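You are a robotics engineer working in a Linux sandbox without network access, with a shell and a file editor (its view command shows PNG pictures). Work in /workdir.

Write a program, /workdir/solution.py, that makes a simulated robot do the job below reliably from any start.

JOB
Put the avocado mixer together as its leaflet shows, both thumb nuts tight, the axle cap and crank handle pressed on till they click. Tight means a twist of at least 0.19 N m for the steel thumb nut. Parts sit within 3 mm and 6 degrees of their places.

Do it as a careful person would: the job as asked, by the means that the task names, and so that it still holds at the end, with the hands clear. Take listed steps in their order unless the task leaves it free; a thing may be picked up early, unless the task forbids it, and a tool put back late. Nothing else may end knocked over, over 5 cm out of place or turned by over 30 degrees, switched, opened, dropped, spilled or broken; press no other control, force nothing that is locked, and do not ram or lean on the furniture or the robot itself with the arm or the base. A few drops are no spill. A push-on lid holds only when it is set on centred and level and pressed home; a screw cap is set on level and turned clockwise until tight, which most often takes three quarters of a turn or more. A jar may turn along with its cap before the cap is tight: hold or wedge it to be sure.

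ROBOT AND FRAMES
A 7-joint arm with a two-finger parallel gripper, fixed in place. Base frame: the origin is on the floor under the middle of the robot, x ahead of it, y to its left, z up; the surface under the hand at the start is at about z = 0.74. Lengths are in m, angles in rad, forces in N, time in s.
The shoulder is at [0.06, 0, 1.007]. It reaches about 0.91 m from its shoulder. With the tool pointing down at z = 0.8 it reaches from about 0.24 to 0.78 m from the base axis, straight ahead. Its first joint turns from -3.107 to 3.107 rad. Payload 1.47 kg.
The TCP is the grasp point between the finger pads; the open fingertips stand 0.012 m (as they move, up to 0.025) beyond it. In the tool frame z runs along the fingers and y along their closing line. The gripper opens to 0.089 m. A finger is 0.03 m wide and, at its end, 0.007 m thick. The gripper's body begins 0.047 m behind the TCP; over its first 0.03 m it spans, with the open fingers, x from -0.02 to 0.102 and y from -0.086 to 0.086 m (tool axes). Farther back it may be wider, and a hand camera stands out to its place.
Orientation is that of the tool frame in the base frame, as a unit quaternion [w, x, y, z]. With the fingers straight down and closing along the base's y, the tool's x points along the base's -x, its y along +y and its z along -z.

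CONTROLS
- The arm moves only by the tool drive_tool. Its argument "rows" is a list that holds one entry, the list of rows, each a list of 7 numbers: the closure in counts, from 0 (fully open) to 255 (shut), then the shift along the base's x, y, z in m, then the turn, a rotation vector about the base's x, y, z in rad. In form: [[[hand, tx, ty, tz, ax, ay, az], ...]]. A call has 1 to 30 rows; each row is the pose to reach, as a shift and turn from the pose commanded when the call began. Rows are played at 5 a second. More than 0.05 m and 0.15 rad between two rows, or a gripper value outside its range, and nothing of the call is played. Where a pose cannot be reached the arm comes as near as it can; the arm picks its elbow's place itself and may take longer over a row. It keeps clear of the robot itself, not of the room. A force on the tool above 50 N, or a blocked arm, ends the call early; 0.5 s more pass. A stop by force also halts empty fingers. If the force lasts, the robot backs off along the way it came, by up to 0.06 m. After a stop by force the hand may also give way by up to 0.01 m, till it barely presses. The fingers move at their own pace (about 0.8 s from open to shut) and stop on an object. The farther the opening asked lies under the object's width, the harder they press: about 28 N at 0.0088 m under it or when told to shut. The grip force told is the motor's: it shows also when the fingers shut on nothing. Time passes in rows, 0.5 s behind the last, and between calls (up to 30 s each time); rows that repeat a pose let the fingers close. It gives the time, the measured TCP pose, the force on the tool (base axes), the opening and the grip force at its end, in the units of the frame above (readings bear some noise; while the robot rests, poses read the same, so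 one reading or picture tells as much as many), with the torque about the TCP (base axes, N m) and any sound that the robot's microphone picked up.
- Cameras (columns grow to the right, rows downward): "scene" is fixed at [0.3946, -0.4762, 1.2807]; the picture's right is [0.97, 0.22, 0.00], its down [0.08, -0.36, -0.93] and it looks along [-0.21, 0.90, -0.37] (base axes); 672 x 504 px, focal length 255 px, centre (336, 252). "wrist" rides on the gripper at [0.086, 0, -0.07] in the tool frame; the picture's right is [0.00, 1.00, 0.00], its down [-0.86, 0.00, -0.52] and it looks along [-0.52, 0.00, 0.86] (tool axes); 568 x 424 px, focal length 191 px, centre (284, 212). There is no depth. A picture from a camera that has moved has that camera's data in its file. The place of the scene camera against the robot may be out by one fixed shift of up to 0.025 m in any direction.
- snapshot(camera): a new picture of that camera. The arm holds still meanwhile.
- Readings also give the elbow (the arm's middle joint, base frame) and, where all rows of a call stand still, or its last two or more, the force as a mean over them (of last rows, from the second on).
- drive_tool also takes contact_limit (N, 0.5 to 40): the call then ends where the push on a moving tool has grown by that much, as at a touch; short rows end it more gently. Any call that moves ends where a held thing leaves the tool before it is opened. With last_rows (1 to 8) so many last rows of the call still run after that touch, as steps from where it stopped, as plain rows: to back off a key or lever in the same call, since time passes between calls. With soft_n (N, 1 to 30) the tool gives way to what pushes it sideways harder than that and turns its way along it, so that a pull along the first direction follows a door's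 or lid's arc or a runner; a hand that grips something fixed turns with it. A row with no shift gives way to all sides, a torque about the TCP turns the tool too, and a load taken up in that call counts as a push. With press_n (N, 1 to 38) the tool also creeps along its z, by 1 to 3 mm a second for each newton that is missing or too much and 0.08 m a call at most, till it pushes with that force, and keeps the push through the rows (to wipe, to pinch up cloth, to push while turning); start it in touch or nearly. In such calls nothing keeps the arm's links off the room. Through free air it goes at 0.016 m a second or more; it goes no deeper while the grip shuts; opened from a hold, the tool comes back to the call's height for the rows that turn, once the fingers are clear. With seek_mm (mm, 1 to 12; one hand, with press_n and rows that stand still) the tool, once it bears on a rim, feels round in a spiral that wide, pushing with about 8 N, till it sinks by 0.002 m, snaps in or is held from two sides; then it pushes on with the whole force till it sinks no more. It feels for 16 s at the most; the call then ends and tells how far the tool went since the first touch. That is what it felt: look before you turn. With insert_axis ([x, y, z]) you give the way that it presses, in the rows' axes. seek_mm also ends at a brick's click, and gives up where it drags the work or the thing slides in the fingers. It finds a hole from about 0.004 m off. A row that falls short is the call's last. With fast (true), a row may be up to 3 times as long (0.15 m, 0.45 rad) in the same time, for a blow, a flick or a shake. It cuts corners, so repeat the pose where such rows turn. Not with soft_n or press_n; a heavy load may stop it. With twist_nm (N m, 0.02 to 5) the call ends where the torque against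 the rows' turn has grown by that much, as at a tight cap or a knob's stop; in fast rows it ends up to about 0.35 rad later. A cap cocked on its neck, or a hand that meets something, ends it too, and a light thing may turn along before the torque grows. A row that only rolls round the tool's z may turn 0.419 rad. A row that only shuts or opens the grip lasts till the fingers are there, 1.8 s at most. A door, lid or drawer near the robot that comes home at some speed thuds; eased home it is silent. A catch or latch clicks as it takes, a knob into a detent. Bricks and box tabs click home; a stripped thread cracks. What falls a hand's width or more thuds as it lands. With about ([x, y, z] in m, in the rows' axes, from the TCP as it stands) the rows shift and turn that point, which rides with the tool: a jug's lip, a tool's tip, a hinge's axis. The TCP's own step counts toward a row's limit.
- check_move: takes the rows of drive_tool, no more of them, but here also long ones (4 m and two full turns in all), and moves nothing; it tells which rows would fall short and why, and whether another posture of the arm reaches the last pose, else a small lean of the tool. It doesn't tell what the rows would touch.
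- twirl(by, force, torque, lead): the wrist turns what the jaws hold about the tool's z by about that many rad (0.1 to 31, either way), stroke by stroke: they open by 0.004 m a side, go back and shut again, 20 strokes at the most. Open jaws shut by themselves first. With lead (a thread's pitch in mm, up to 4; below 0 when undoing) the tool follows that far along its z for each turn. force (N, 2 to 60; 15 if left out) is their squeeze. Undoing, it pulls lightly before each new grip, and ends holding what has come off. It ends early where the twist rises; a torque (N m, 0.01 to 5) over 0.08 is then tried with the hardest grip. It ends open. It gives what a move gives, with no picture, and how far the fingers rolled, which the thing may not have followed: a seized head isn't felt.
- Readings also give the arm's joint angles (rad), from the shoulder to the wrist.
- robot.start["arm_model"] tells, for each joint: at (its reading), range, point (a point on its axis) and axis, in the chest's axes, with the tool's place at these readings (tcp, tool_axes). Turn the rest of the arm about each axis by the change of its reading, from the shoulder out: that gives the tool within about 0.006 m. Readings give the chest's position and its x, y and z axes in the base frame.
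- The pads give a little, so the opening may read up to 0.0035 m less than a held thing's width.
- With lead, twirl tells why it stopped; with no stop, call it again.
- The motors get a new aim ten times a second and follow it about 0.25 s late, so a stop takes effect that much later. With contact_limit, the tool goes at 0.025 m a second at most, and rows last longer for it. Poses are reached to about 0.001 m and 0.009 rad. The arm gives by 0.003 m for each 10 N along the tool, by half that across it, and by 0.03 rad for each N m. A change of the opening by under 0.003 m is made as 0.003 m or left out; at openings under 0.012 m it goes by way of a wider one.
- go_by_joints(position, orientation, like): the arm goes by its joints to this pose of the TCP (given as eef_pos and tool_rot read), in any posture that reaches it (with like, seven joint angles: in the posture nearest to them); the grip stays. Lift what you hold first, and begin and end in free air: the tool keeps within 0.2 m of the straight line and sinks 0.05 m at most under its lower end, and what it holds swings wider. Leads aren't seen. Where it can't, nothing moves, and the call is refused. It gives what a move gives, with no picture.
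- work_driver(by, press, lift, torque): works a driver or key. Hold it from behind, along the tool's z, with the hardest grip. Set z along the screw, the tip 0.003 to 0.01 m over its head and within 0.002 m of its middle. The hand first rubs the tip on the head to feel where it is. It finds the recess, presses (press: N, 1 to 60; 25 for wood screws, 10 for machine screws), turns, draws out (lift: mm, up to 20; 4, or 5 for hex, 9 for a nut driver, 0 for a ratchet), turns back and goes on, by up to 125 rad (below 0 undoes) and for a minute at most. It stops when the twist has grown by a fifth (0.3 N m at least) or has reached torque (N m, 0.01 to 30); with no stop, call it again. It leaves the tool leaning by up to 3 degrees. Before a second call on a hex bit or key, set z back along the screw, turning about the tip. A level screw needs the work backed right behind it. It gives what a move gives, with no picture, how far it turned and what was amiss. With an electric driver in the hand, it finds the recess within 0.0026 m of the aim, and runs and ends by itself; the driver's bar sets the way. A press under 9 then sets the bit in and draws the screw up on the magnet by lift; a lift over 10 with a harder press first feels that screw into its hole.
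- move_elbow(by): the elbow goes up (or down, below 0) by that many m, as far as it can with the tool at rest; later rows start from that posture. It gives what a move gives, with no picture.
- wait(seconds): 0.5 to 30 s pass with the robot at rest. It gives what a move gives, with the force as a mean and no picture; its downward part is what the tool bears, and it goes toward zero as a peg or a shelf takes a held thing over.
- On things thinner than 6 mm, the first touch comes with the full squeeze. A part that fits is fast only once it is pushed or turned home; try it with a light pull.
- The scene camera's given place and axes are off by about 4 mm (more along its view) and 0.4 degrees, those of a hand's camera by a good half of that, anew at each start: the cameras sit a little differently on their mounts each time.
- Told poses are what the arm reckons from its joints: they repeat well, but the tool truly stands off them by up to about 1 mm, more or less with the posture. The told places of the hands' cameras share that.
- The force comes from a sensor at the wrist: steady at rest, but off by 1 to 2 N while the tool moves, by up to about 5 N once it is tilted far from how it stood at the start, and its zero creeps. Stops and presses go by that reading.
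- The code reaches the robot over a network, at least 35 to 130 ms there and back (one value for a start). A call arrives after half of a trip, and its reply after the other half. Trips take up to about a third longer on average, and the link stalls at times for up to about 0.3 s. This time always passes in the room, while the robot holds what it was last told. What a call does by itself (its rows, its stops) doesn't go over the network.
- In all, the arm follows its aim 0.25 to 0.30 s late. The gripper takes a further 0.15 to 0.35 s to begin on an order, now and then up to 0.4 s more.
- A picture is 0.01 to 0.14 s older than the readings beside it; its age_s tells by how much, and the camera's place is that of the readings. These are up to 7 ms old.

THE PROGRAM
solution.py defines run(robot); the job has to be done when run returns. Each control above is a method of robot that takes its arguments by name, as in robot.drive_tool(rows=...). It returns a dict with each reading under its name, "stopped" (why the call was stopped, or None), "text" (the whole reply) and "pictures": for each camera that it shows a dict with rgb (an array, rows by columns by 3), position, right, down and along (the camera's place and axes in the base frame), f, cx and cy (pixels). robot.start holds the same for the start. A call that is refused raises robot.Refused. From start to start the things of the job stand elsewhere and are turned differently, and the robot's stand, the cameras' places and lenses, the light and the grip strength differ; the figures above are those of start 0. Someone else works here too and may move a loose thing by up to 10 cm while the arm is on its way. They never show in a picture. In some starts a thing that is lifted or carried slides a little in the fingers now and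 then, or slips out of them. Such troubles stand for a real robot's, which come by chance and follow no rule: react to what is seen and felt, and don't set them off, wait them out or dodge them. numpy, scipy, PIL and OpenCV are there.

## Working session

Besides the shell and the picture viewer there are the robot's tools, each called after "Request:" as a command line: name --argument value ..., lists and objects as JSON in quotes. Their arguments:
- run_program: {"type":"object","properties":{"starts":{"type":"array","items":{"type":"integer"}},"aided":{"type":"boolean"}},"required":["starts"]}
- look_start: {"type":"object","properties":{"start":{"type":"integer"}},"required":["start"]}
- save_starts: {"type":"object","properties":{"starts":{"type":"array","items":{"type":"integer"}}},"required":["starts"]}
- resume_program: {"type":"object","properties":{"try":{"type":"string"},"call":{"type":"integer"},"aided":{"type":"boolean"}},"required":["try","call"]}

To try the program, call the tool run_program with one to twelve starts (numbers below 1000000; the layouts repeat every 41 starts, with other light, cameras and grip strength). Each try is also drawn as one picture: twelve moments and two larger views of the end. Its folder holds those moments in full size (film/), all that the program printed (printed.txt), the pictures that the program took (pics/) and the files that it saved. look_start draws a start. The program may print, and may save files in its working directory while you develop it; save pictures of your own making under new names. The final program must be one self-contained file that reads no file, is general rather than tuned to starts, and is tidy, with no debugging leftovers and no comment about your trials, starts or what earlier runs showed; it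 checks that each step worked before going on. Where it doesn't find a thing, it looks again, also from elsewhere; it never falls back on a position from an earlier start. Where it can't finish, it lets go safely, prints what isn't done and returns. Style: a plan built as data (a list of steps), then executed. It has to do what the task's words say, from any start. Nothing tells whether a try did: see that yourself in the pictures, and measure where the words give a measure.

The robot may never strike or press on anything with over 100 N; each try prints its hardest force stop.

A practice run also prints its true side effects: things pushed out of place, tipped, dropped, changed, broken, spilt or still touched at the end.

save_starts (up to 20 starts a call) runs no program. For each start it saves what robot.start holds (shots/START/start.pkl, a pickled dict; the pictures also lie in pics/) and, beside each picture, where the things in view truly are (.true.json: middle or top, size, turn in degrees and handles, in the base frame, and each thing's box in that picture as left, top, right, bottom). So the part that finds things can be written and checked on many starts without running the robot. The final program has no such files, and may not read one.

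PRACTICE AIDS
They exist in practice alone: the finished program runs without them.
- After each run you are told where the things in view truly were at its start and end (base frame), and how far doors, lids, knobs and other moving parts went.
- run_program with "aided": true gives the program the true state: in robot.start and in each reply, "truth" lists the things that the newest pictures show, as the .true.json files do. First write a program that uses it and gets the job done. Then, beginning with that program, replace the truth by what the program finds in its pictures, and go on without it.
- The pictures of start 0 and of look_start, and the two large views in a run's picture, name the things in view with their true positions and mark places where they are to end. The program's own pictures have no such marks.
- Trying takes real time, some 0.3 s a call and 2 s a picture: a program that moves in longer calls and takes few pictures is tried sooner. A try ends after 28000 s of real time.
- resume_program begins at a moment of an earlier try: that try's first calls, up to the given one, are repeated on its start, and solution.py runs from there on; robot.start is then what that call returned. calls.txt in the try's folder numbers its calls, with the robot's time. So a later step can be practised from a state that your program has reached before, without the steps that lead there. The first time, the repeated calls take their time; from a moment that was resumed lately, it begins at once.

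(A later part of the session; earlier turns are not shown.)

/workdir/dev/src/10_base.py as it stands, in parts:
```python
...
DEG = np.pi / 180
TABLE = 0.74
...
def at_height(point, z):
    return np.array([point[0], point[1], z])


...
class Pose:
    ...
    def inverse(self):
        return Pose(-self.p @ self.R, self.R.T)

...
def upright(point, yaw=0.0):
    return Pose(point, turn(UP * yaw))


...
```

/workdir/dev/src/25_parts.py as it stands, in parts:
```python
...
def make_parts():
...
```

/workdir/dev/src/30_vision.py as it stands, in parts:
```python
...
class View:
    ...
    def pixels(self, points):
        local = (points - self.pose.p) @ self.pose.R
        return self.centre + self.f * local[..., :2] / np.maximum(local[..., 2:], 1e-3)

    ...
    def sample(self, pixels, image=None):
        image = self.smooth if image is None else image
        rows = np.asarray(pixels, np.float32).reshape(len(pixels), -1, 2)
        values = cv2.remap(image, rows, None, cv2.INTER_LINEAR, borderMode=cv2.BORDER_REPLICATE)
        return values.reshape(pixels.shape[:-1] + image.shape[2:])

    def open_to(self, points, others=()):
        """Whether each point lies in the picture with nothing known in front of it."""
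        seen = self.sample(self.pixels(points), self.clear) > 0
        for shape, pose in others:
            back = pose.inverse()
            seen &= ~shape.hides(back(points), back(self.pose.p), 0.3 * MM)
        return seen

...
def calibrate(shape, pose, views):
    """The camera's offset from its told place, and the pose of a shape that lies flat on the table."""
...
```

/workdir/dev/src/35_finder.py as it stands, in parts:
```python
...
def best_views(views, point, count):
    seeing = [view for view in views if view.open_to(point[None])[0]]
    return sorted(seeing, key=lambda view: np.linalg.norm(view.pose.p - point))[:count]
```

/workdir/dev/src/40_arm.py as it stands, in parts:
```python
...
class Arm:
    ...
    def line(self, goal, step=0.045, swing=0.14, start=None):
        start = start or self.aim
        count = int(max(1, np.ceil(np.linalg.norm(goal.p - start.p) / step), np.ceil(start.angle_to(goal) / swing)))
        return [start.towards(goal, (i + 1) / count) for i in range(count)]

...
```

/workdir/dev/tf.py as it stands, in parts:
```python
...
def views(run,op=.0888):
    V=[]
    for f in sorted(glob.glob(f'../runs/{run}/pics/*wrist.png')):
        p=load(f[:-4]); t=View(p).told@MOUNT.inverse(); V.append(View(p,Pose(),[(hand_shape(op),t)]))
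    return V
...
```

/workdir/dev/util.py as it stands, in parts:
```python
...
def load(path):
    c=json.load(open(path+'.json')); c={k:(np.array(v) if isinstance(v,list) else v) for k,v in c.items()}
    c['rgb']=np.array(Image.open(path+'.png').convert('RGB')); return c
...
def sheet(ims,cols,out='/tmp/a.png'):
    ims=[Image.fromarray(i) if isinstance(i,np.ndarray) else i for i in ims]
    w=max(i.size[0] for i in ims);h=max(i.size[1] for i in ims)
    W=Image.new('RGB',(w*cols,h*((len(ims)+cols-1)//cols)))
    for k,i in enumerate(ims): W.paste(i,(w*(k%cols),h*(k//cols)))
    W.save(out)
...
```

View /workdir/start0/pics/000_scene.png

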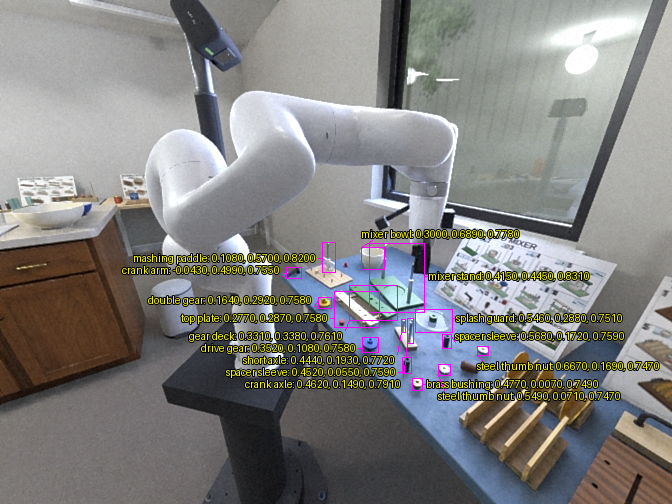

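View /workdir/start0/pics/000_wrist.png

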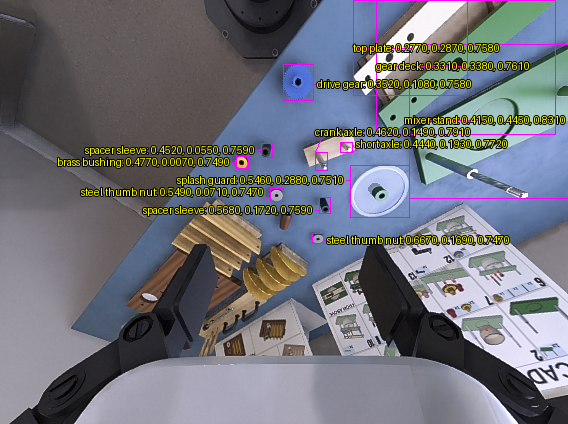

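```bash
cd /workdir/dev; cat util.py t_survey.py lay.py; sed -n 1,61p dimfit.py; ls ../runs/009_start2/pics ../shots/2 ../shots/2/pics; python -c "
import pickle
for t in pickle.load(open('../runs/009_start2/truth.pkl','rb')): print(t)
"
```

```text
import json,pickle,numpy as np
from PIL import Image
def load(path):
    c=json.load(open(path+'.json')); c={k:(np.array(v) if isinstance(v,list) else v) for k,v in c.items()}
    c['rgb']=np.array(Image.open(path+'.png').convert('RGB')); return c
def ray(c,u,v):
    d=c['along']+c['right']*(u-c['cx'])/c['f']+c['down']*(v-c['cy'])/c['f']; return d/np.linalg.norm(d)
def hit(c,u,v,z):
    d=ray(c,u,v); return c['position']+d*(z-c['position'][2])/d[2]
def proj(c,p):
    q=np.asarray(p)-c['position']; z=q@c['along']; return np.stack([c['cx']+c['f']*(q@c['right'])/z,c['cy']+c['f']*(q@c['down'])/z],-1)
def sheet(ims,cols,out='/tmp/a.png'):
    ims=[Image.fromarray(i) if isinstance(i,np.ndarray) else i for i in ims]
    w=max(i.size[0] for i in ims);h=max(i.size[1] for i in ims)
    W=Image.new('RGB',(w*cols,h*((len(ims)+cols-1)//cols)))
    for k,i in enumerate(ims): W.paste(i,(w*(k%cols),h*(k//cols)))
    W.save(out)
def zoom(c,p,half,size=400):
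    u,v=proj(c,p); return Image.fromarray(c['rgb']).transform((size,size),Image.EXTENT,(u-half,v-half,u+half,v+half),Image.BICUBIC)
def run(robot):
    arm=Arm(robot); import pickle
    arm.move(arm.aim.shifted(UP*max(0,1.04-arm.aim.p[2])))
    arm.raise_elbow()
    T={}
    for az,r,roll in [(-12,.45,90),(20,.45,90),(52,.45,90),(84,.45,90),(104,.62,-90),(72,.62,-90),(40,.62,-90),(8,.62,-90)]:
        g=pointing_down(at_height(SHOULDER+r*heading(az*DEG),1.04),(az+roll)*DEG)
        arm.travel(g,1.04); arm.raise_elbow()
        o=robot.snapshot(camera='wrist')
        for t in o['truth']: T[(t['name'],tuple(t['centre']))]=t
        print(arm.reply['joint angles'],((arm.here.p-g.p)*1000).round(1),arm.reply['time_s'])
    pickle.dump(list(T.values()),open('truth.pkl','wb'))
    print(len(T))
import json,glob,numpy as np,cv2,sys
from util import sheet
ims=[]
for s in range(20):
    T={}
    for f in glob.glob(f'/workdir/shots/{s}/pics/*.true.json'):
        for t in json.load(open(f))['things']: T[(t['name'],tuple(t['centre']))]=t
    im=np.full((400,400,3),255,np.uint8); S=330
    P=lambda x,y:(int(130+(x-.06)*S*1.0),int(330-y*S))
    for r in (.6,.68): cv2.circle(im,P(.06,0),int(r*S),(200,200,200),1)
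    cv2.circle(im,P(.06,0),4,(0,0,0),-1)
    col={'stand':(0,140,0),'deck':(0,200,0),'plate':(180,180,120),'bowl':(150,150,150),'guard':(100,200,255),'paddle':(255,0,255),'double':(230,200,0),'drive':(0,0,255),'crank arm':(0,0,0),'small':(255,0,0)}
    out=''
    for t in T.values():
        c=next((v for k,v in col.items() if k in t['name']),(120,80,40)); x,y,z=t['centre']; a=np.radians(t['yaw']); L,W=t['size'][:2]
        if abs(L-W)<.003: cv2.circle(im,P(x,y),max(1,int(L/2*S)),c,1)
        else: cv2.polylines(im,[np.array([P(x+i*L/2*np.cos(a)-j*W/2*np.sin(a),y+i*L/2*np.sin(a)+j*W/2*np.cos(a)) for i,j in((1,1),(1,-1),(-1,-1),(-1,1))])],True,c,1)
        if 'stand' in t['name']:
            cv2.circle(im,P(x+.1*np.cos(a),y+.1*np.sin(a)),3,c,-1)
            out='%.2f %.2f %.2f'%tuple(np.hypot(x-.06+k*.1*np.cos(a),y+k*.1*np.sin(a)) for k in(-1,0,1))
    cv2.putText(im,f'{s}: {out}',(5,390),0,.5,(0,0,0)); ims.append(im)
sheet(ims,5)
# dev: fit ring sizes from multi-view pictures
from util import *
import glob,cv2,sys
exec(''.join(open(f).read() for f in ['src/10_base.py','src/20_shapes.py','src/30_vision.py']))
def pics(run,cam='wrist'): return [load(f[:-4]) for f in sorted(glob.glob(f'/workdir/runs/{run}*/pics/*{cam}.png'))]
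def overlay(view,items,centre=None,half=None,size=400,others=()):
    sh,po=items[0]
    px=view.pixels(po(sh.corners)); c=(px.min(0)+px.max(0))/2 if centre is None else view.pixels(np.array(centre)); h=half or min(290,(px.max(0)-px.min(0)).max()/2*1.25+4)
    s=size/2/h
    M=np.array([[s,0,size/2-s*c[0]],[0,s,size/2-s*c[1]]])
    im=cv2.warpAffine(view.rgb,M,(size,size),flags=cv2.INTER_CUBIC).clip(0,255); im=(255*(im/255)**.75).astype(np.uint8).copy()
    for sh,po in items:
        P,N,W=view.edges(sh,po,others)
        for q in view.pixels(po(P))*s+M[:,2]: cv2.circle(im,(int(q[0]*16),int(q[1]*16)),14,(0,255,0) if 1 else 0,-1,cv2.LINE_AA,4)
    return im
def joint(objs,cal=np.zeros(7),fitcal=True,iters=(3,2,1.5,1.5),fitdims=True):
    # objs: dict(make, dims(dict), free(list), pose, pics, dof)
    cal=cal.copy()
    def mk(pic,cal):
        v=View(pic,Pose(cal[:3]*MM,turn(cal[3:6]*MM))); v.f=v.f*(1+cal[6]*MM); return v
    for o in objs: o['views']=[mk(p,cal) for p in o['pics']]
    for reach in iters:
        J=[];G=[];W=[];cols=7
        for o in objs: o['col']=cols; cols+=6+len(o['free'])+3*len(o['pics'])
        prior=np.zeros(cols); prior[:7]=np.array([1/2.5]*3+[1/4.]*3+[1/3.]) if fitcal else 1e3; off=np.zeros(cols); off[:7]=cal if fitcal else 0
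        for o in objs:
            sh=o['make'](**o['dims']); po=o['pose']; c0=o['col']; nf=len(o['free'])
            prior[c0:c0+6]=[1/s for s in o['dof']]; prior[c0+6:c0+6+nf]=1/3. if fitdims else 1e3; prior[c0+6+nf:c0+6+nf+3*len(o['pics'])]=1/.15
            if 'z0' in o: off[c0+2]=(po.p[2]-o['z0'])/MM
            alts=[o['make'](**{**o['dims'],k:o['dims'][k]+.01}) for k in o['free']]
            for vi,v in enumerate(o['views']):
                v.pose=v.told@Pose(cal[:3]*MM,turn(cal[3:6]*MM)); v.f=190.6*(1+cal[6]*MM)
                P,N,w=v.edges(sh,po)
                if not len(P): continue
                X=po(P); px=v.pixels(X); g,s=v.nearest_edges(px,N,reach)
                j=np.zeros((len(P),cols))
                pull=np.stack([((v.pixels(X+1e-5*e)-px)*N).sum(1)/1e-5 for e in np.eye(3)],1)*MM
                j[:,:3]=-pull@v.pose.R; j[:,3:6]=-np.cross(X-v.pose.p,pull)@v.pose.R; j[:,6]=((px-v.centre)*N).sum(1)*MM
                j[:,c0:c0+3]=pull; j[:,c0+3:c0+6]=np.cross(X-po(sh.middle),pull)
                j[:,c0+6+nf+3*vi:c0+9+nf+3*vi]=pull
                eye=po.inverse()(v.pose.p)
                def allp(s): return np.vstack([l[0] for l in s.lines]+[along_line(a,b,s.spacing)[0] for bl in s.blocks if bl.round for a,b in bl.contour(eye)])
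                A=allp(sh); idx=np.argmin(((P[:,None]-A[None])**2).sum(-1),1)
                for k,al in enumerate(alts):
                    B=allp(al)
                    if B.shape==A.shape: j[:,c0+6+k]=(pull*(((B-A)[idx]/MM/.01)@po.R.T)).sum(1)
                J.append(j);G.append(g);W.append(s*w)
        J=np.vstack(J);G=np.concatenate(G);W=np.concatenate(W); x=np.zeros(cols)
        for _ in range(5):
            w=W/(1+((G-J@x)/(.3*reach))**2); H=J.T*w@J+np.diag(prior**2); x=np.linalg.solve(H,J.T@(w*G)-prior**2*off)
        cal+=x[:7]; sd=np.sqrt(np.diag(np.linalg.inv(H)))
        for o in objs:
            c0=o['col']; sh=o['make'](**o['dims']); o['pose']=o['pose'].turned(x[c0+3:c0+6]*MM,o['pose'](sh.middle)).shifted(x[c0:c0+3]*MM)
            for k,n in enumerate(o['free']): o['dims'][n]+=x[c0+6+k]
            o['sd']=sd[c0+6:c0+6+len(o['free'])]; o['vo']=x[c0+6+len(o['free']):c0+6+len(o['free'])+3*len(o['pics'])].reshape(-1,3)
    for o in objs:
        for v in o['views']: v.pose=v.told@Pose(cal[:3]*MM,turn(cal[3:6]*MM)); v.f=190.6*(1+cal[6]*MM)
    print('rms',np.sqrt((w*(G-J@x)**2).sum()/w.sum()).round(3),'cal',cal.round(2),sd[:7].round(2))
    return cal
def report(objs):
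    for o in objs: print(o['name'],o['pose'].p.round(4),'yaw %.1f tilt %.1f'%(o['pose'].yaw/DEG,o['pose'].tilt/DEG),' '.join('%s=%.2f(%.2f)'%(k,o['dims'][k],s) for k,s in zip(o['free'],o['sd'])))
../runs/009_start2/pics:
000_scene.json
000_scene.png
000_wrist.json
000_wrist.png
005_wrist.json
005_wrist.png
007_wrist.json
007_wrist.png
009_wrist.json
009_wrist.png
012_wrist.json
012_wrist.png
015_wrist.json
015_wrist.png
017_wrist.json
017_wrist.png
020_wrist.json
020_wrist.png
022_wrist.json
022_wrist.png

../shots/2:
pics
start.pkl

../shots/2/pics:
000_scene.json
000_scene.png
000_scene.true.json
000_wrist.json
000_wrist.png
000_wrist.true.json
{'name': 'mixer stand', 'centre': [0.46, 0.435, 0.831], 'size': [0.232, 0.12, 0.182], 'yaw': -46.0, 'tilt': 0, 'foot_top_z': [0.74, 0.922]}
{'name': 'mixer bowl', 'centre': [0.518, 0.66, 0.778], 'size': [0.116, 0.116, 0.076], 'yaw': 71.0, 'tilt': 0, 'foot_top_z': [0.74, 0.816]}
{'name': 'splash guard', 'centre': [0.633, 0.279, 0.751], 'size': [0.12, 0.12, 0.023], 'yaw': -45.0, 'tilt': 0, 'foot_top_z': [0.74, 0.763]}
{'name': 'mashing paddle', 'centre': [0.184, 0.548, 0.82], 'size': [0.092, 0.016, 0.14], 'yaw': -45.0, 'tilt': 0, 'foot_top_z': [0.75, 0.89]}
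{'name': 'gear deck', 'centre': [0.406, 0.329, 0.761], 'size': [0.228, 0.044, 0.012], 'yaw': -41.0, 'tilt': 0, 'foot_top_z': [0.755, 0.767]}
{'name': 'top plate', 'centre': [0.357, 0.273, 0.758], 'size': [0.228, 0.034, 0.006], 'yaw': -41.0, 'tilt': 0, 'foot_top_z': [0.755, 0.761]}
{'name': 'short axle', 'centre': [0.527, 0.221, 0.772], 'size': [0.008, 0.008, 0.053], 'yaw': -26.0, 'tilt': 0, 'foot_top_z': [0.746, 0.799]}
{'name': 'crank axle', 'centre': [0.57, 0.2, 0.791], 'size': [0.009, 0.01, 0.091], 'yaw': -26.0, 'tilt': 0, 'foot_top_z': [0.746, 0.837]}
{'name': 'brass bushing', 'centre': [0.708, 0.08, 0.749], 'size': [0.022, 0.022, 0.018], 'yaw': -151.0, 'tilt': 0, 'foot_top_z': [0.74, 0.758]}
{'name': 'small gear', 'centre': [0.217, 0.69, 0.75], 'size': [0.019, 0.019, 0.021], 'yaw': 158.0, 'tilt': 0, 'foot_top_z': [0.74, 0.761]}
{'name': 'double gear', 'centre': [0.131, 0.421, 0.758], 'size': [0.043, 0.043, 0.036], 'yaw': -111.0, 'tilt': 0, 'foot_top_z': [0.74, 0.776]}
{'name': 'drive gear', 'centre': [0.287, 0.418, 0.757], 'size': [0.042, 0.043, 0.036], 'yaw': 84.0, 'tilt': 54, 'foot_top_z': [0.724, 0.79]}
{'name': 'spacer sleeve', 'centre': [0.607, 0.04, 0.759], 'size': [0.017, 0.017, 0.038], 'yaw': -81.0, 'tilt': 0, 'foot_top_z': [0.74, 0.778]}
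{'name': 'spacer sleeve', 'centre': [0.742, 0.177, 0.759], 'size': [0.017, 0.017, 0.038], 'yaw': -132.0, 'tilt': 0, 'foot_top_z': [0.74, 0.778]}
{'name': 'crank arm', 'centre': [0.049, 0.574, 0.749], 'size': [0.072, 0.02, 0.042], 'yaw': -174.0, 'tilt': 90, 'foot_top_z': [0.737, 0.76]}
{'name': 'steel thumb nut', 'centre': [0.359, 0.178, 0.747], 'size': [0.026, 0.026, 0.013], 'yaw': -60.0, 'tilt': 0, 'foot_top_z': [0.74, 0.753]}
```

```bash
cd /workdir/dev; python -c "
from util import *
import glob
fs=sorted(glob.glob('../runs/009_start2/pics/*wrist.png'))
sheet([Image.open(f) for f in fs],3,'/tmp/a.png')
"
```

```text
(no output)
```

View /tmp/a.png

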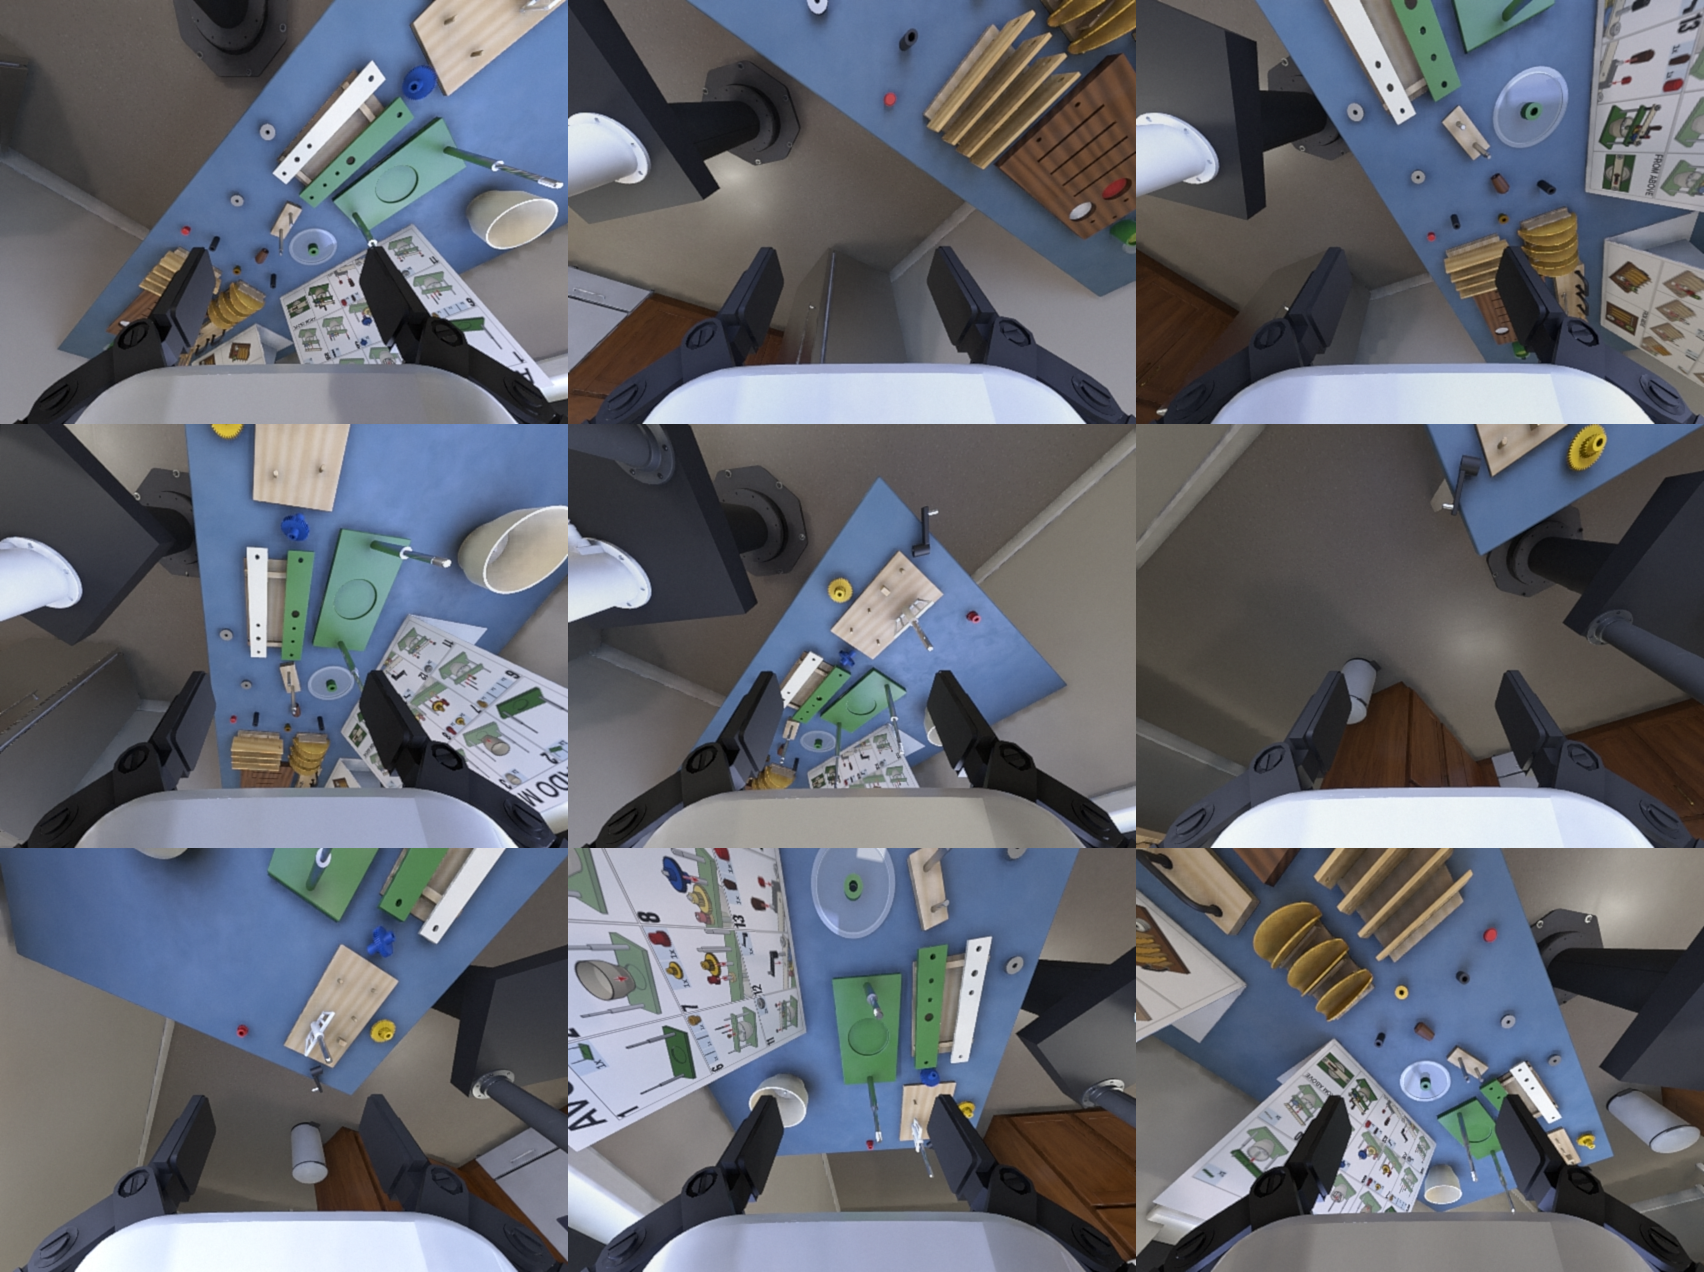

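```bash
cd /workdir/dev; cat > v1.py <<'E'
from tf import *
ims=[]
for s in (1,3,4,8,11,16):
    T=pickle.load(open(f'../runs/009_start{s}/truth.pkl','rb')); V=views(f'009_start{s}')
    for n in ('mashing paddle','crank axle'):
        c=np.array([t for t in T if t['name']==n][0]['centre'])
        for v in best_views(V,c,3):
            u=v.pixels(c); h=70 if 'padd' in n else 45; S=240; k=S/2/h
            M=np.array([[k,0,S/2-k*u[0]],[0,k,S/2-k*u[1]]])
            ims.append(cv2.warpAffine(v.rgb,M,(S,S),flags=cv2.INTER_CUBIC).clip(0,255).astype(np.uint8))
sheet(ims,6)
E
python v1.py
```

```text
(no output)
```

View /tmp/a.png

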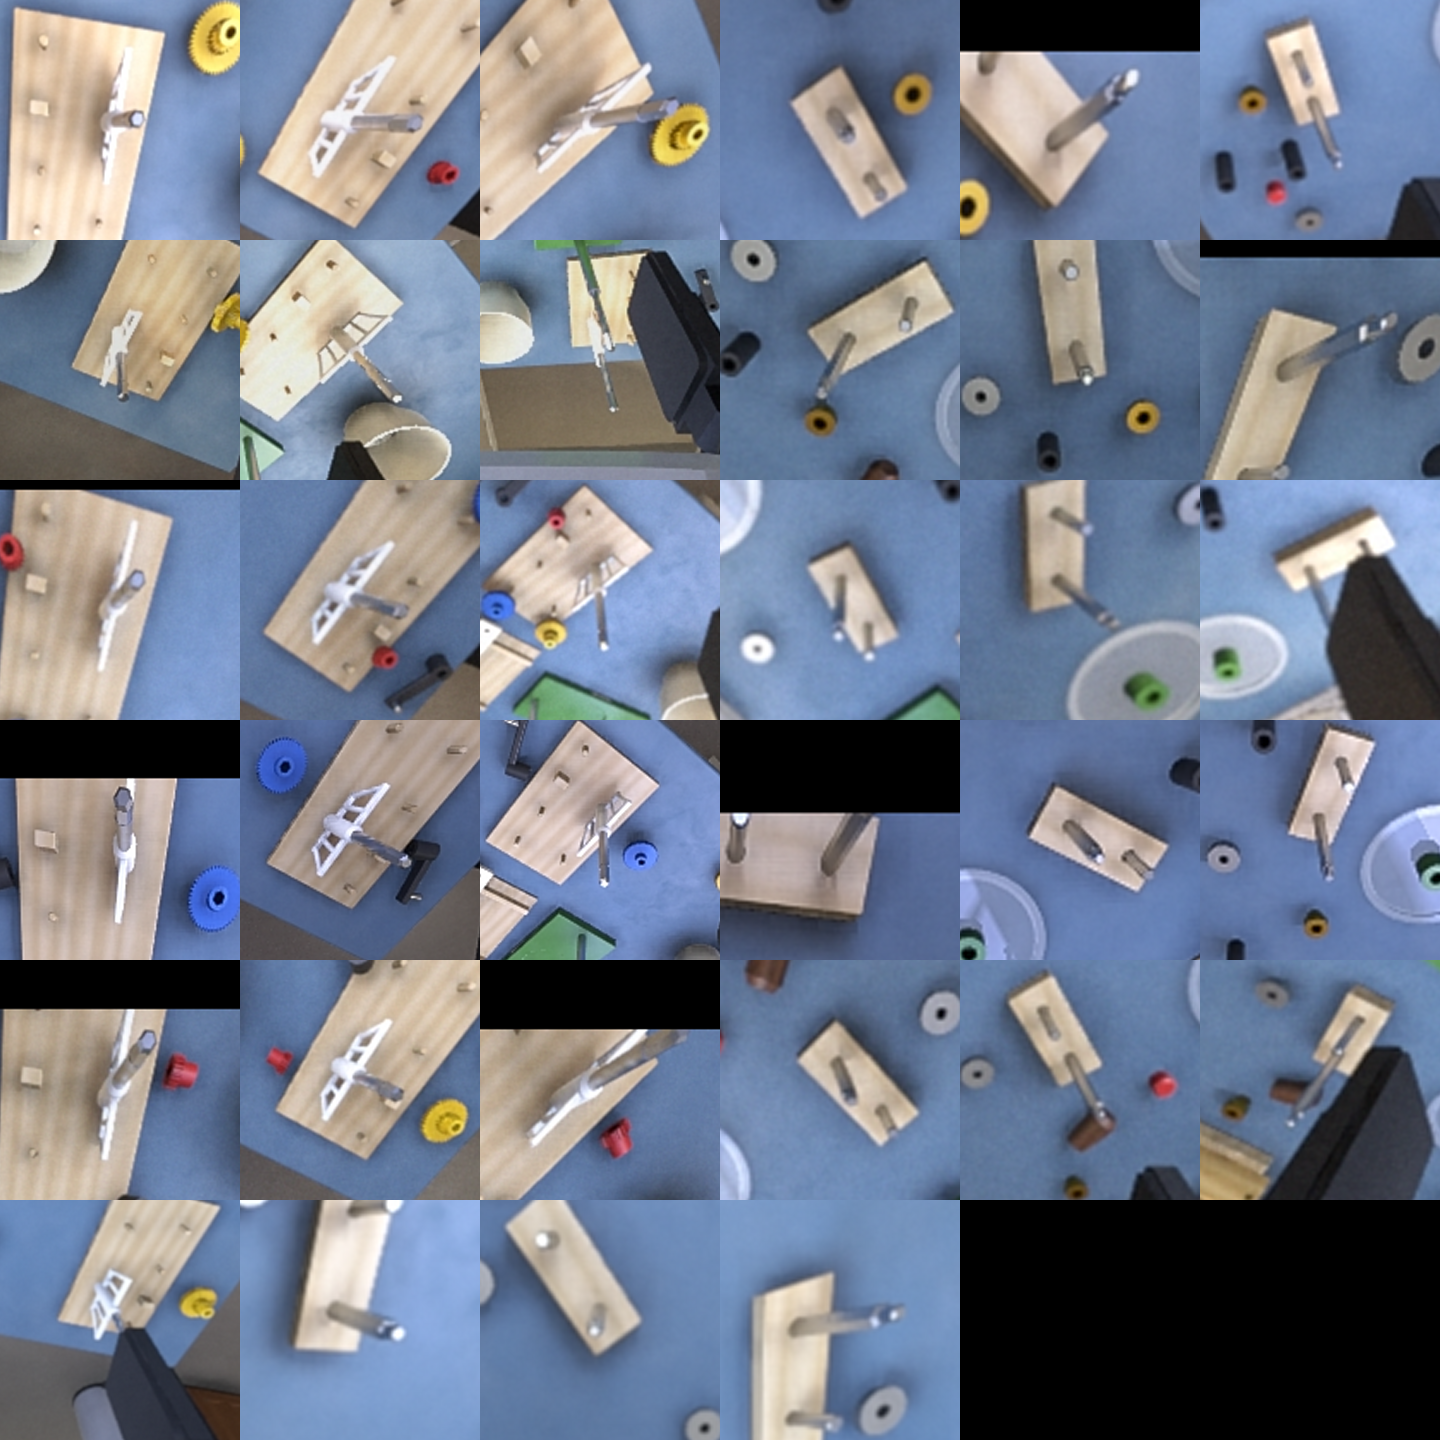

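```bash
cd /workdir/dev; cat > v2.py <<'E'
import json,glob,numpy as np
for s in range(20):
    T={}
    for f in glob.glob(f'/workdir/shots/{s}/pics/*.true.json'):
        J=json.load(open(f))
        for t in J['things']: T[(t['name'],tuple(t['centre']))]=t
    out=f'{s}:'
    for t in T.values():
        x,y,z=t['centre']; r=np.hypot(x-.06,y); az=np.degrees(np.arctan2(y,x-.06))
        if 'stand' in t['name']: a=np.radians(t['yaw']); out+=' stand az%.0f yaw-az %.0f r(-x,+x) %.2f %.2f'%(az,(t['yaw']-az+180)%360-180,*[np.hypot(x-.06+k*.1*np.cos(a),y+k*.1*np.sin(a)) for k in(-1,1)])
        elif any(k in t['name'] for k in('paddle','axle','deck','plate','bowl','guard')) and 'cap' not in t['name']: out+=' %s %.2f'%(t['name'].split()[-1][:4],r)+('(t%d)'%t['tilt'] if t['tilt'] else '')
        elif r>.68: out+=' [%s %.2f]'%(t['name'].split()[-1][:4],r)
    print(out)
print(J.keys())
E
python v2.py; python lay.py
```

```text
0: stand az51 yaw-az -110 r(-x,+x) 0.61 0.54 bowl 0.73 guar 0.56 padd 0.57 deck 0.43 plat 0.36 axle 0.43 axle 0.43
1: stand az37 yaw-az -134 r(-x,+x) 0.80 0.67 bowl 0.69 guar 0.71 padd 0.50 deck 0.54(t5) plat 0.44 axle 0.55 axle 0.58
2: stand az47 yaw-az -93 r(-x,+x) 0.61 0.59 bowl 0.80 guar 0.64 padd 0.56 deck 0.48 plat 0.40 axle 0.52 axle 0.55 [gear 0.71] [slee 0.70]
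3: stand az51 yaw-az -96 r(-x,+x) 0.56 0.54 bowl 0.72 guar 0.59 padd 0.61 deck 0.42 plat 0.35 axle 0.48 axle 0.48
4: stand az37 yaw-az -166 r(-x,+x) 0.77 0.58 bowl 0.75 guar 0.75 padd 0.50 deck 0.41 plat 0.43 axle 0.64 [nut 0.72]
5: stand az42 yaw-az -169 r(-x,+x) 0.69 0.50 bowl 0.76 guar 0.57 padd 0.47 deck 0.42 plat 0.35 axle 0.53 axle 0.57 [slee 0.77]
6: stand az44 yaw-az -91 r(-x,+x) 0.60 0.60 bowl 0.76 guar 0.67 padd 0.56 deck 0.48 plat 0.41 axle 0.49 axle 0.52 [slee 0.75]
7: stand az38 yaw-az -83 r(-x,+x) 0.60 0.62 bowl 0.73 guar 0.65 padd 0.52 deck 0.47 plat 0.40 axle 0.52 axle 0.56 [slee 0.78]
8: stand az35 yaw-az -82 r(-x,+x) 0.55 0.58 bowl 0.75 guar 0.61 padd 0.47 deck 0.29 plat 0.37 axle 0.50 axle 0.54 [gear 0.68] [slee 0.69]
9: stand az49 yaw-az -97 r(-x,+x) 0.56 0.54 bowl 0.69 guar 0.53 padd 0.55 deck 0.41 plat 0.34 axle 0.40 axle 0.42
10: stand az45 yaw-az -91 r(-x,+x) 0.70 0.70 bowl 0.73 guar 0.73 padd 0.65 deck 0.56 plat 0.48 axle 0.48 axle 0.52 [slee 0.71]
11: stand az42 yaw-az 156 r(-x,+x) 0.79 0.61 bowl 0.70 guar 0.71 padd 0.52 deck 0.47 plat 0.40 axle 0.55 axle 0.58 [nut 0.83]
12: stand az40 yaw-az -88 r(-x,+x) 0.53 0.54 bowl 0.73 guar 0.62 padd 0.49 deck 0.42 plat 0.34 axle 0.49 axle 0.52
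13: stand az38 yaw-az -172 r(-x,+x) 0.81 0.61 bowl 0.68 guar 0.77 padd 0.56 deck 0.52 plat 0.45 axle 0.58 axle 0.61 [nut 0.70]
14: stand az50 yaw-az -97 r(-x,+x) 0.60 0.58 bowl 0.73 guar 0.62 padd 0.59 deck 0.46 plat 0.39 axle 0.48 axle 0.51 [slee 0.69] [arm 0.72] [nut 0.69]
15: stand az32 yaw-az -86 r(-x,+x) 0.58 0.60 bowl 0.67 guar 0.63 padd 0.45 deck 0.46 plat 0.39 axle 0.51 axle 0.54 [bush 0.83]
16: stand az90 yaw-az -12 r(-x,+x) 0.50 0.69 bowl 0.76 guar 0.56 padd 0.50 deck 0.41 plat 0.34 axle 0.42 axle 0.44
17: stand az34 yaw-az -92 r(-x,+x) 0.63 0.63 bowl 0.68 guar 0.67 padd 0.50 deck 0.50 plat 0.43 axle 0.58 axle 0.61 [bush 0.76] [slee 0.69] [slee 0.79]
18: stand az46 yaw-az -91 r(-x,+x) 0.59 0.59 bowl 0.71 guar 0.66 padd 0.54 deck 0.47 plat 0.40 axle 0.54 axle 0.56 [gear 0.69] [gear 0.70] [arm 0.74] [nut 0.71]
19: stand az42 yaw-az -95 r(-x,+x) 0.57 0.55 bowl 0.62 guar 0.62 padd 0.52 deck 0.41 plat 0.34 axle 0.46 axle 0.46 [gear 0.69]
dict_keys(['time_s', 'things'])
```

View /tmp/a.png

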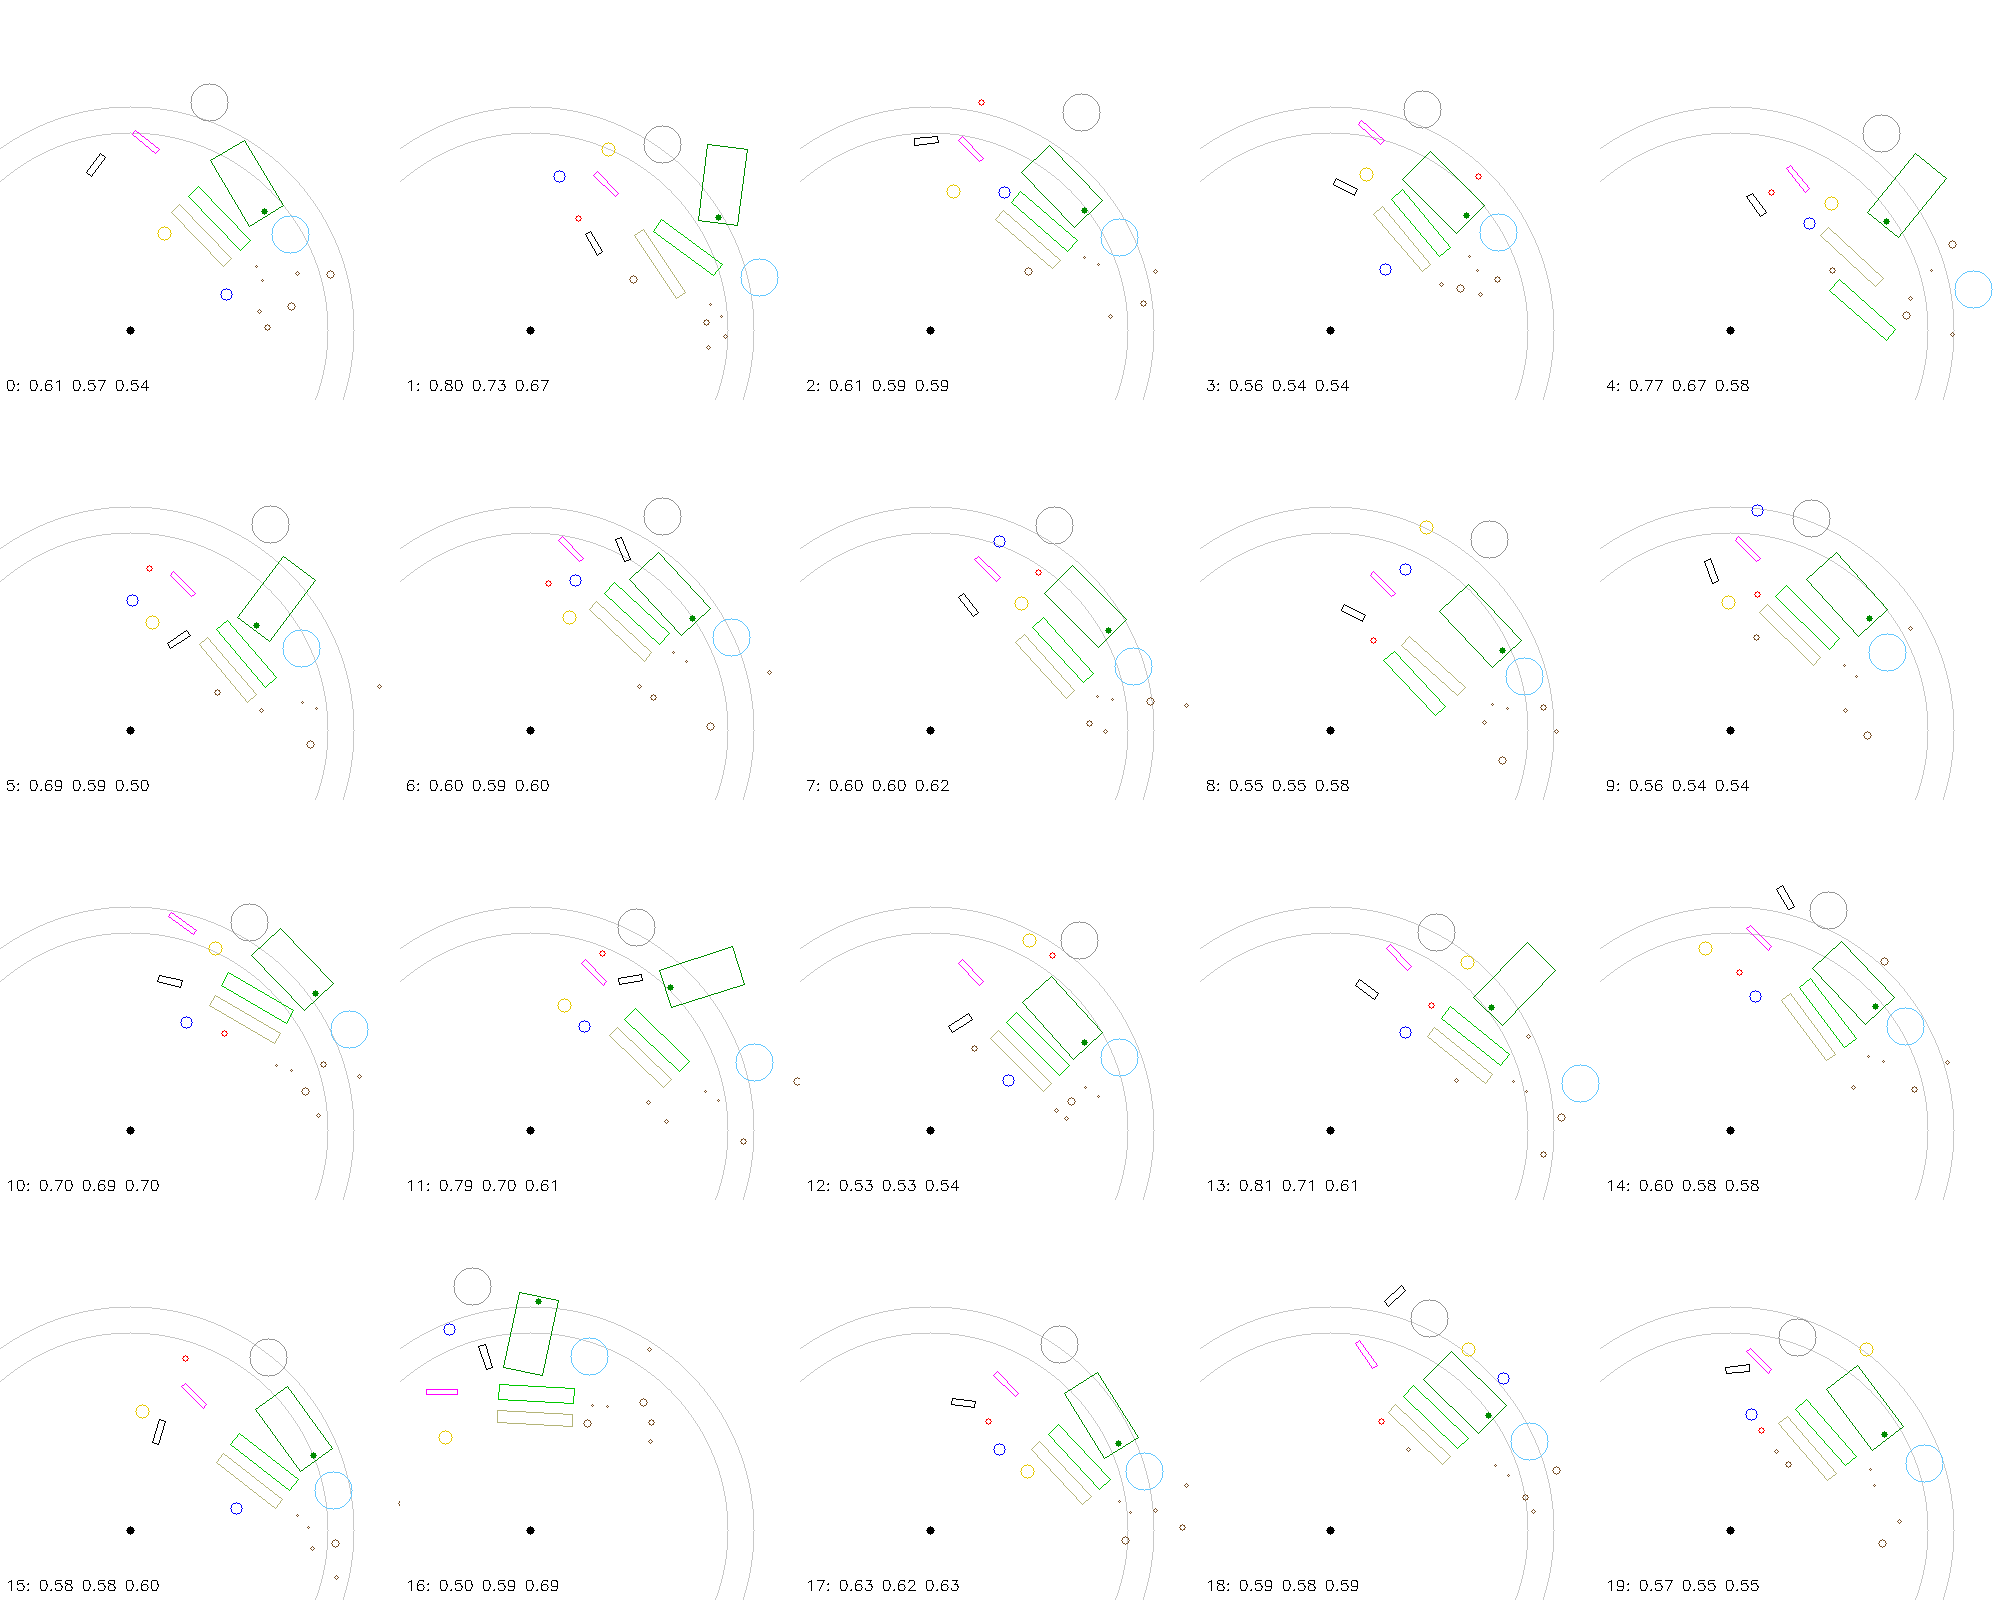

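```bash
cd /workdir/dev; cat > v3.py <<'E'
from tf import *
ims=[]
def face(v,po,sg):
    x,z=np.meshgrid(np.linspace(-.115,.115,460),np.linspace(.03,-.01,80))
    P=po(np.stack([x,np.full_like(x,sg*.0597),z],-1))
    return v.sample(v.pixels(P)).clip(0,255).astype(np.uint8)
P=make_parts(); st=P['stand']
for run,s in [(f'009_start{s}',s) for s in (1,2,3,4,5,8,11,16)]:
    T=pickle.load(open(f'../runs/{run}/truth.pkl','rb')); V=views(run)
    t=[t for t in T if t['name']=='mixer stand'][0]; po=upright(at_height(t['centre'],TABLE),t['yaw']*DEG)
    c,po=calibrate(st.shape,po,best_views(V,po.p,5))
    for sg in(-1,1):
        def q(v):
            e=po.inverse()(v.pose.p)-(0,sg*.06,0); return sg*e[1]/(e@e)*v.open_to(po([(0,sg*.06,.007)]))[0]
        for v in sorted(V,key=q)[-2:]: ims.append(face(v,po,sg))
sheet(ims,4)
E
python v3.py
```

```text
(no output)
```

View /tmp/a.png

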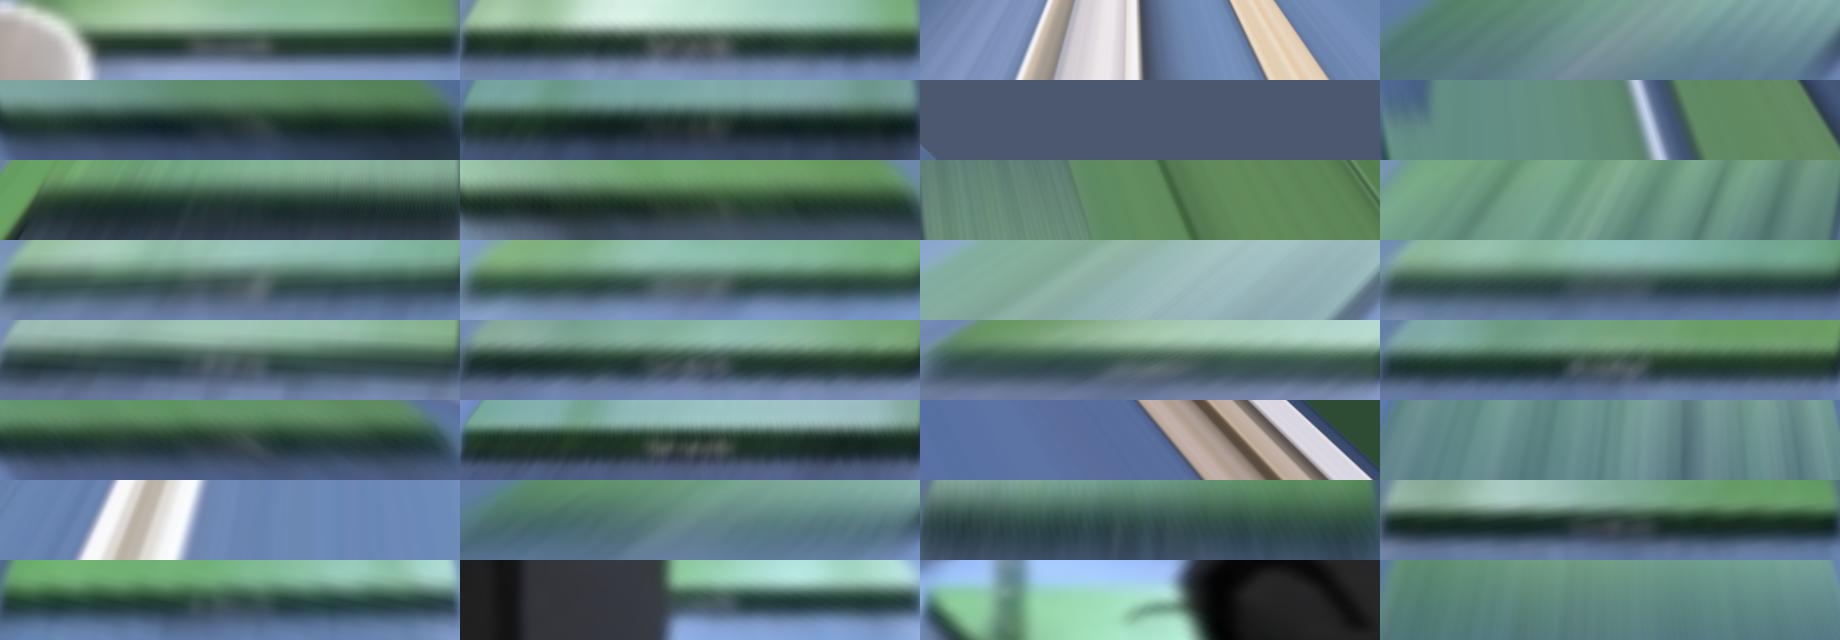

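```bash
cd /workdir/dev
cat > v4.py <<'E'
from tf import *
ims=[]
P=make_parts(); st=P['stand']
def plane(v,po,f):
    a,b=np.meshgrid(np.linspace(-.12,.12,600),np.linspace(.1,-.06,400))
    im=v.sample(v.pixels(po(f(a,b)))).clip(0,255).astype(np.uint8).copy()
    for k in range(0,600,50): cv2.line(im,(k,0),(k,400),(255,0,0) if k==300 else (90,90,90),1)
    for k in range(0,400,50): cv2.line(im,(0,k),(600,k),(255,0,0) if k==250 else (90,90,90),1)
    return im
for s in (8,11,1):
    run=f'009_start{s}'
    T=pickle.load(open(f'../runs/{run}/truth.pkl','rb')); V=views(run)
    t=[t for t in T if t['name']=='mixer stand'][0]; po=upright(at_height(t['centre'],TABLE),t['yaw']*DEG)
    c,po=calibrate(st.shape,po,best_views(V,po.p,5))
    for v in V: v.pose=v.told@c
    t=[t for t in T if t['name']=='mashing paddle'][0]; po=upright(at_height(t['centre'],.75),t['yaw']*DEG); print(t)
    B=best_views(V,po.p,4)
    for v in B[:2]: ims.append(plane(v,po,lambda a,b:np.stack([a,b-.04,0*a],-1)))
    v=max(B,key=lambda v:abs(po.inverse()(v.pose.p)[1]))
    ims.append(plane(v,po,lambda a,b:np.stack([a,0*a,b],-1)))
sheet(ims,3)
E
python v4.py
```

```text
{'name': 'mashing paddle', 'centre': [0.22, 0.442, 0.82], 'size': [0.092, 0.016, 0.14], 'yaw': -45.0, 'tilt': 0, 'foot_top_z': [0.75, 0.89]}
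{'name': 'mashing paddle', 'centre': [0.255, 0.477, 0.82], 'size': [0.092, 0.016, 0.14], 'yaw': -45.0, 'tilt': 0, 'foot_top_z': [0.75, 0.89]}
{'name': 'mashing paddle', 'centre': [0.291, 0.442, 0.82], 'size': [0.092, 0.016, 0.14], 'yaw': -45.0, 'tilt': 0, 'foot_top_z': [0.75, 0.89]}
```

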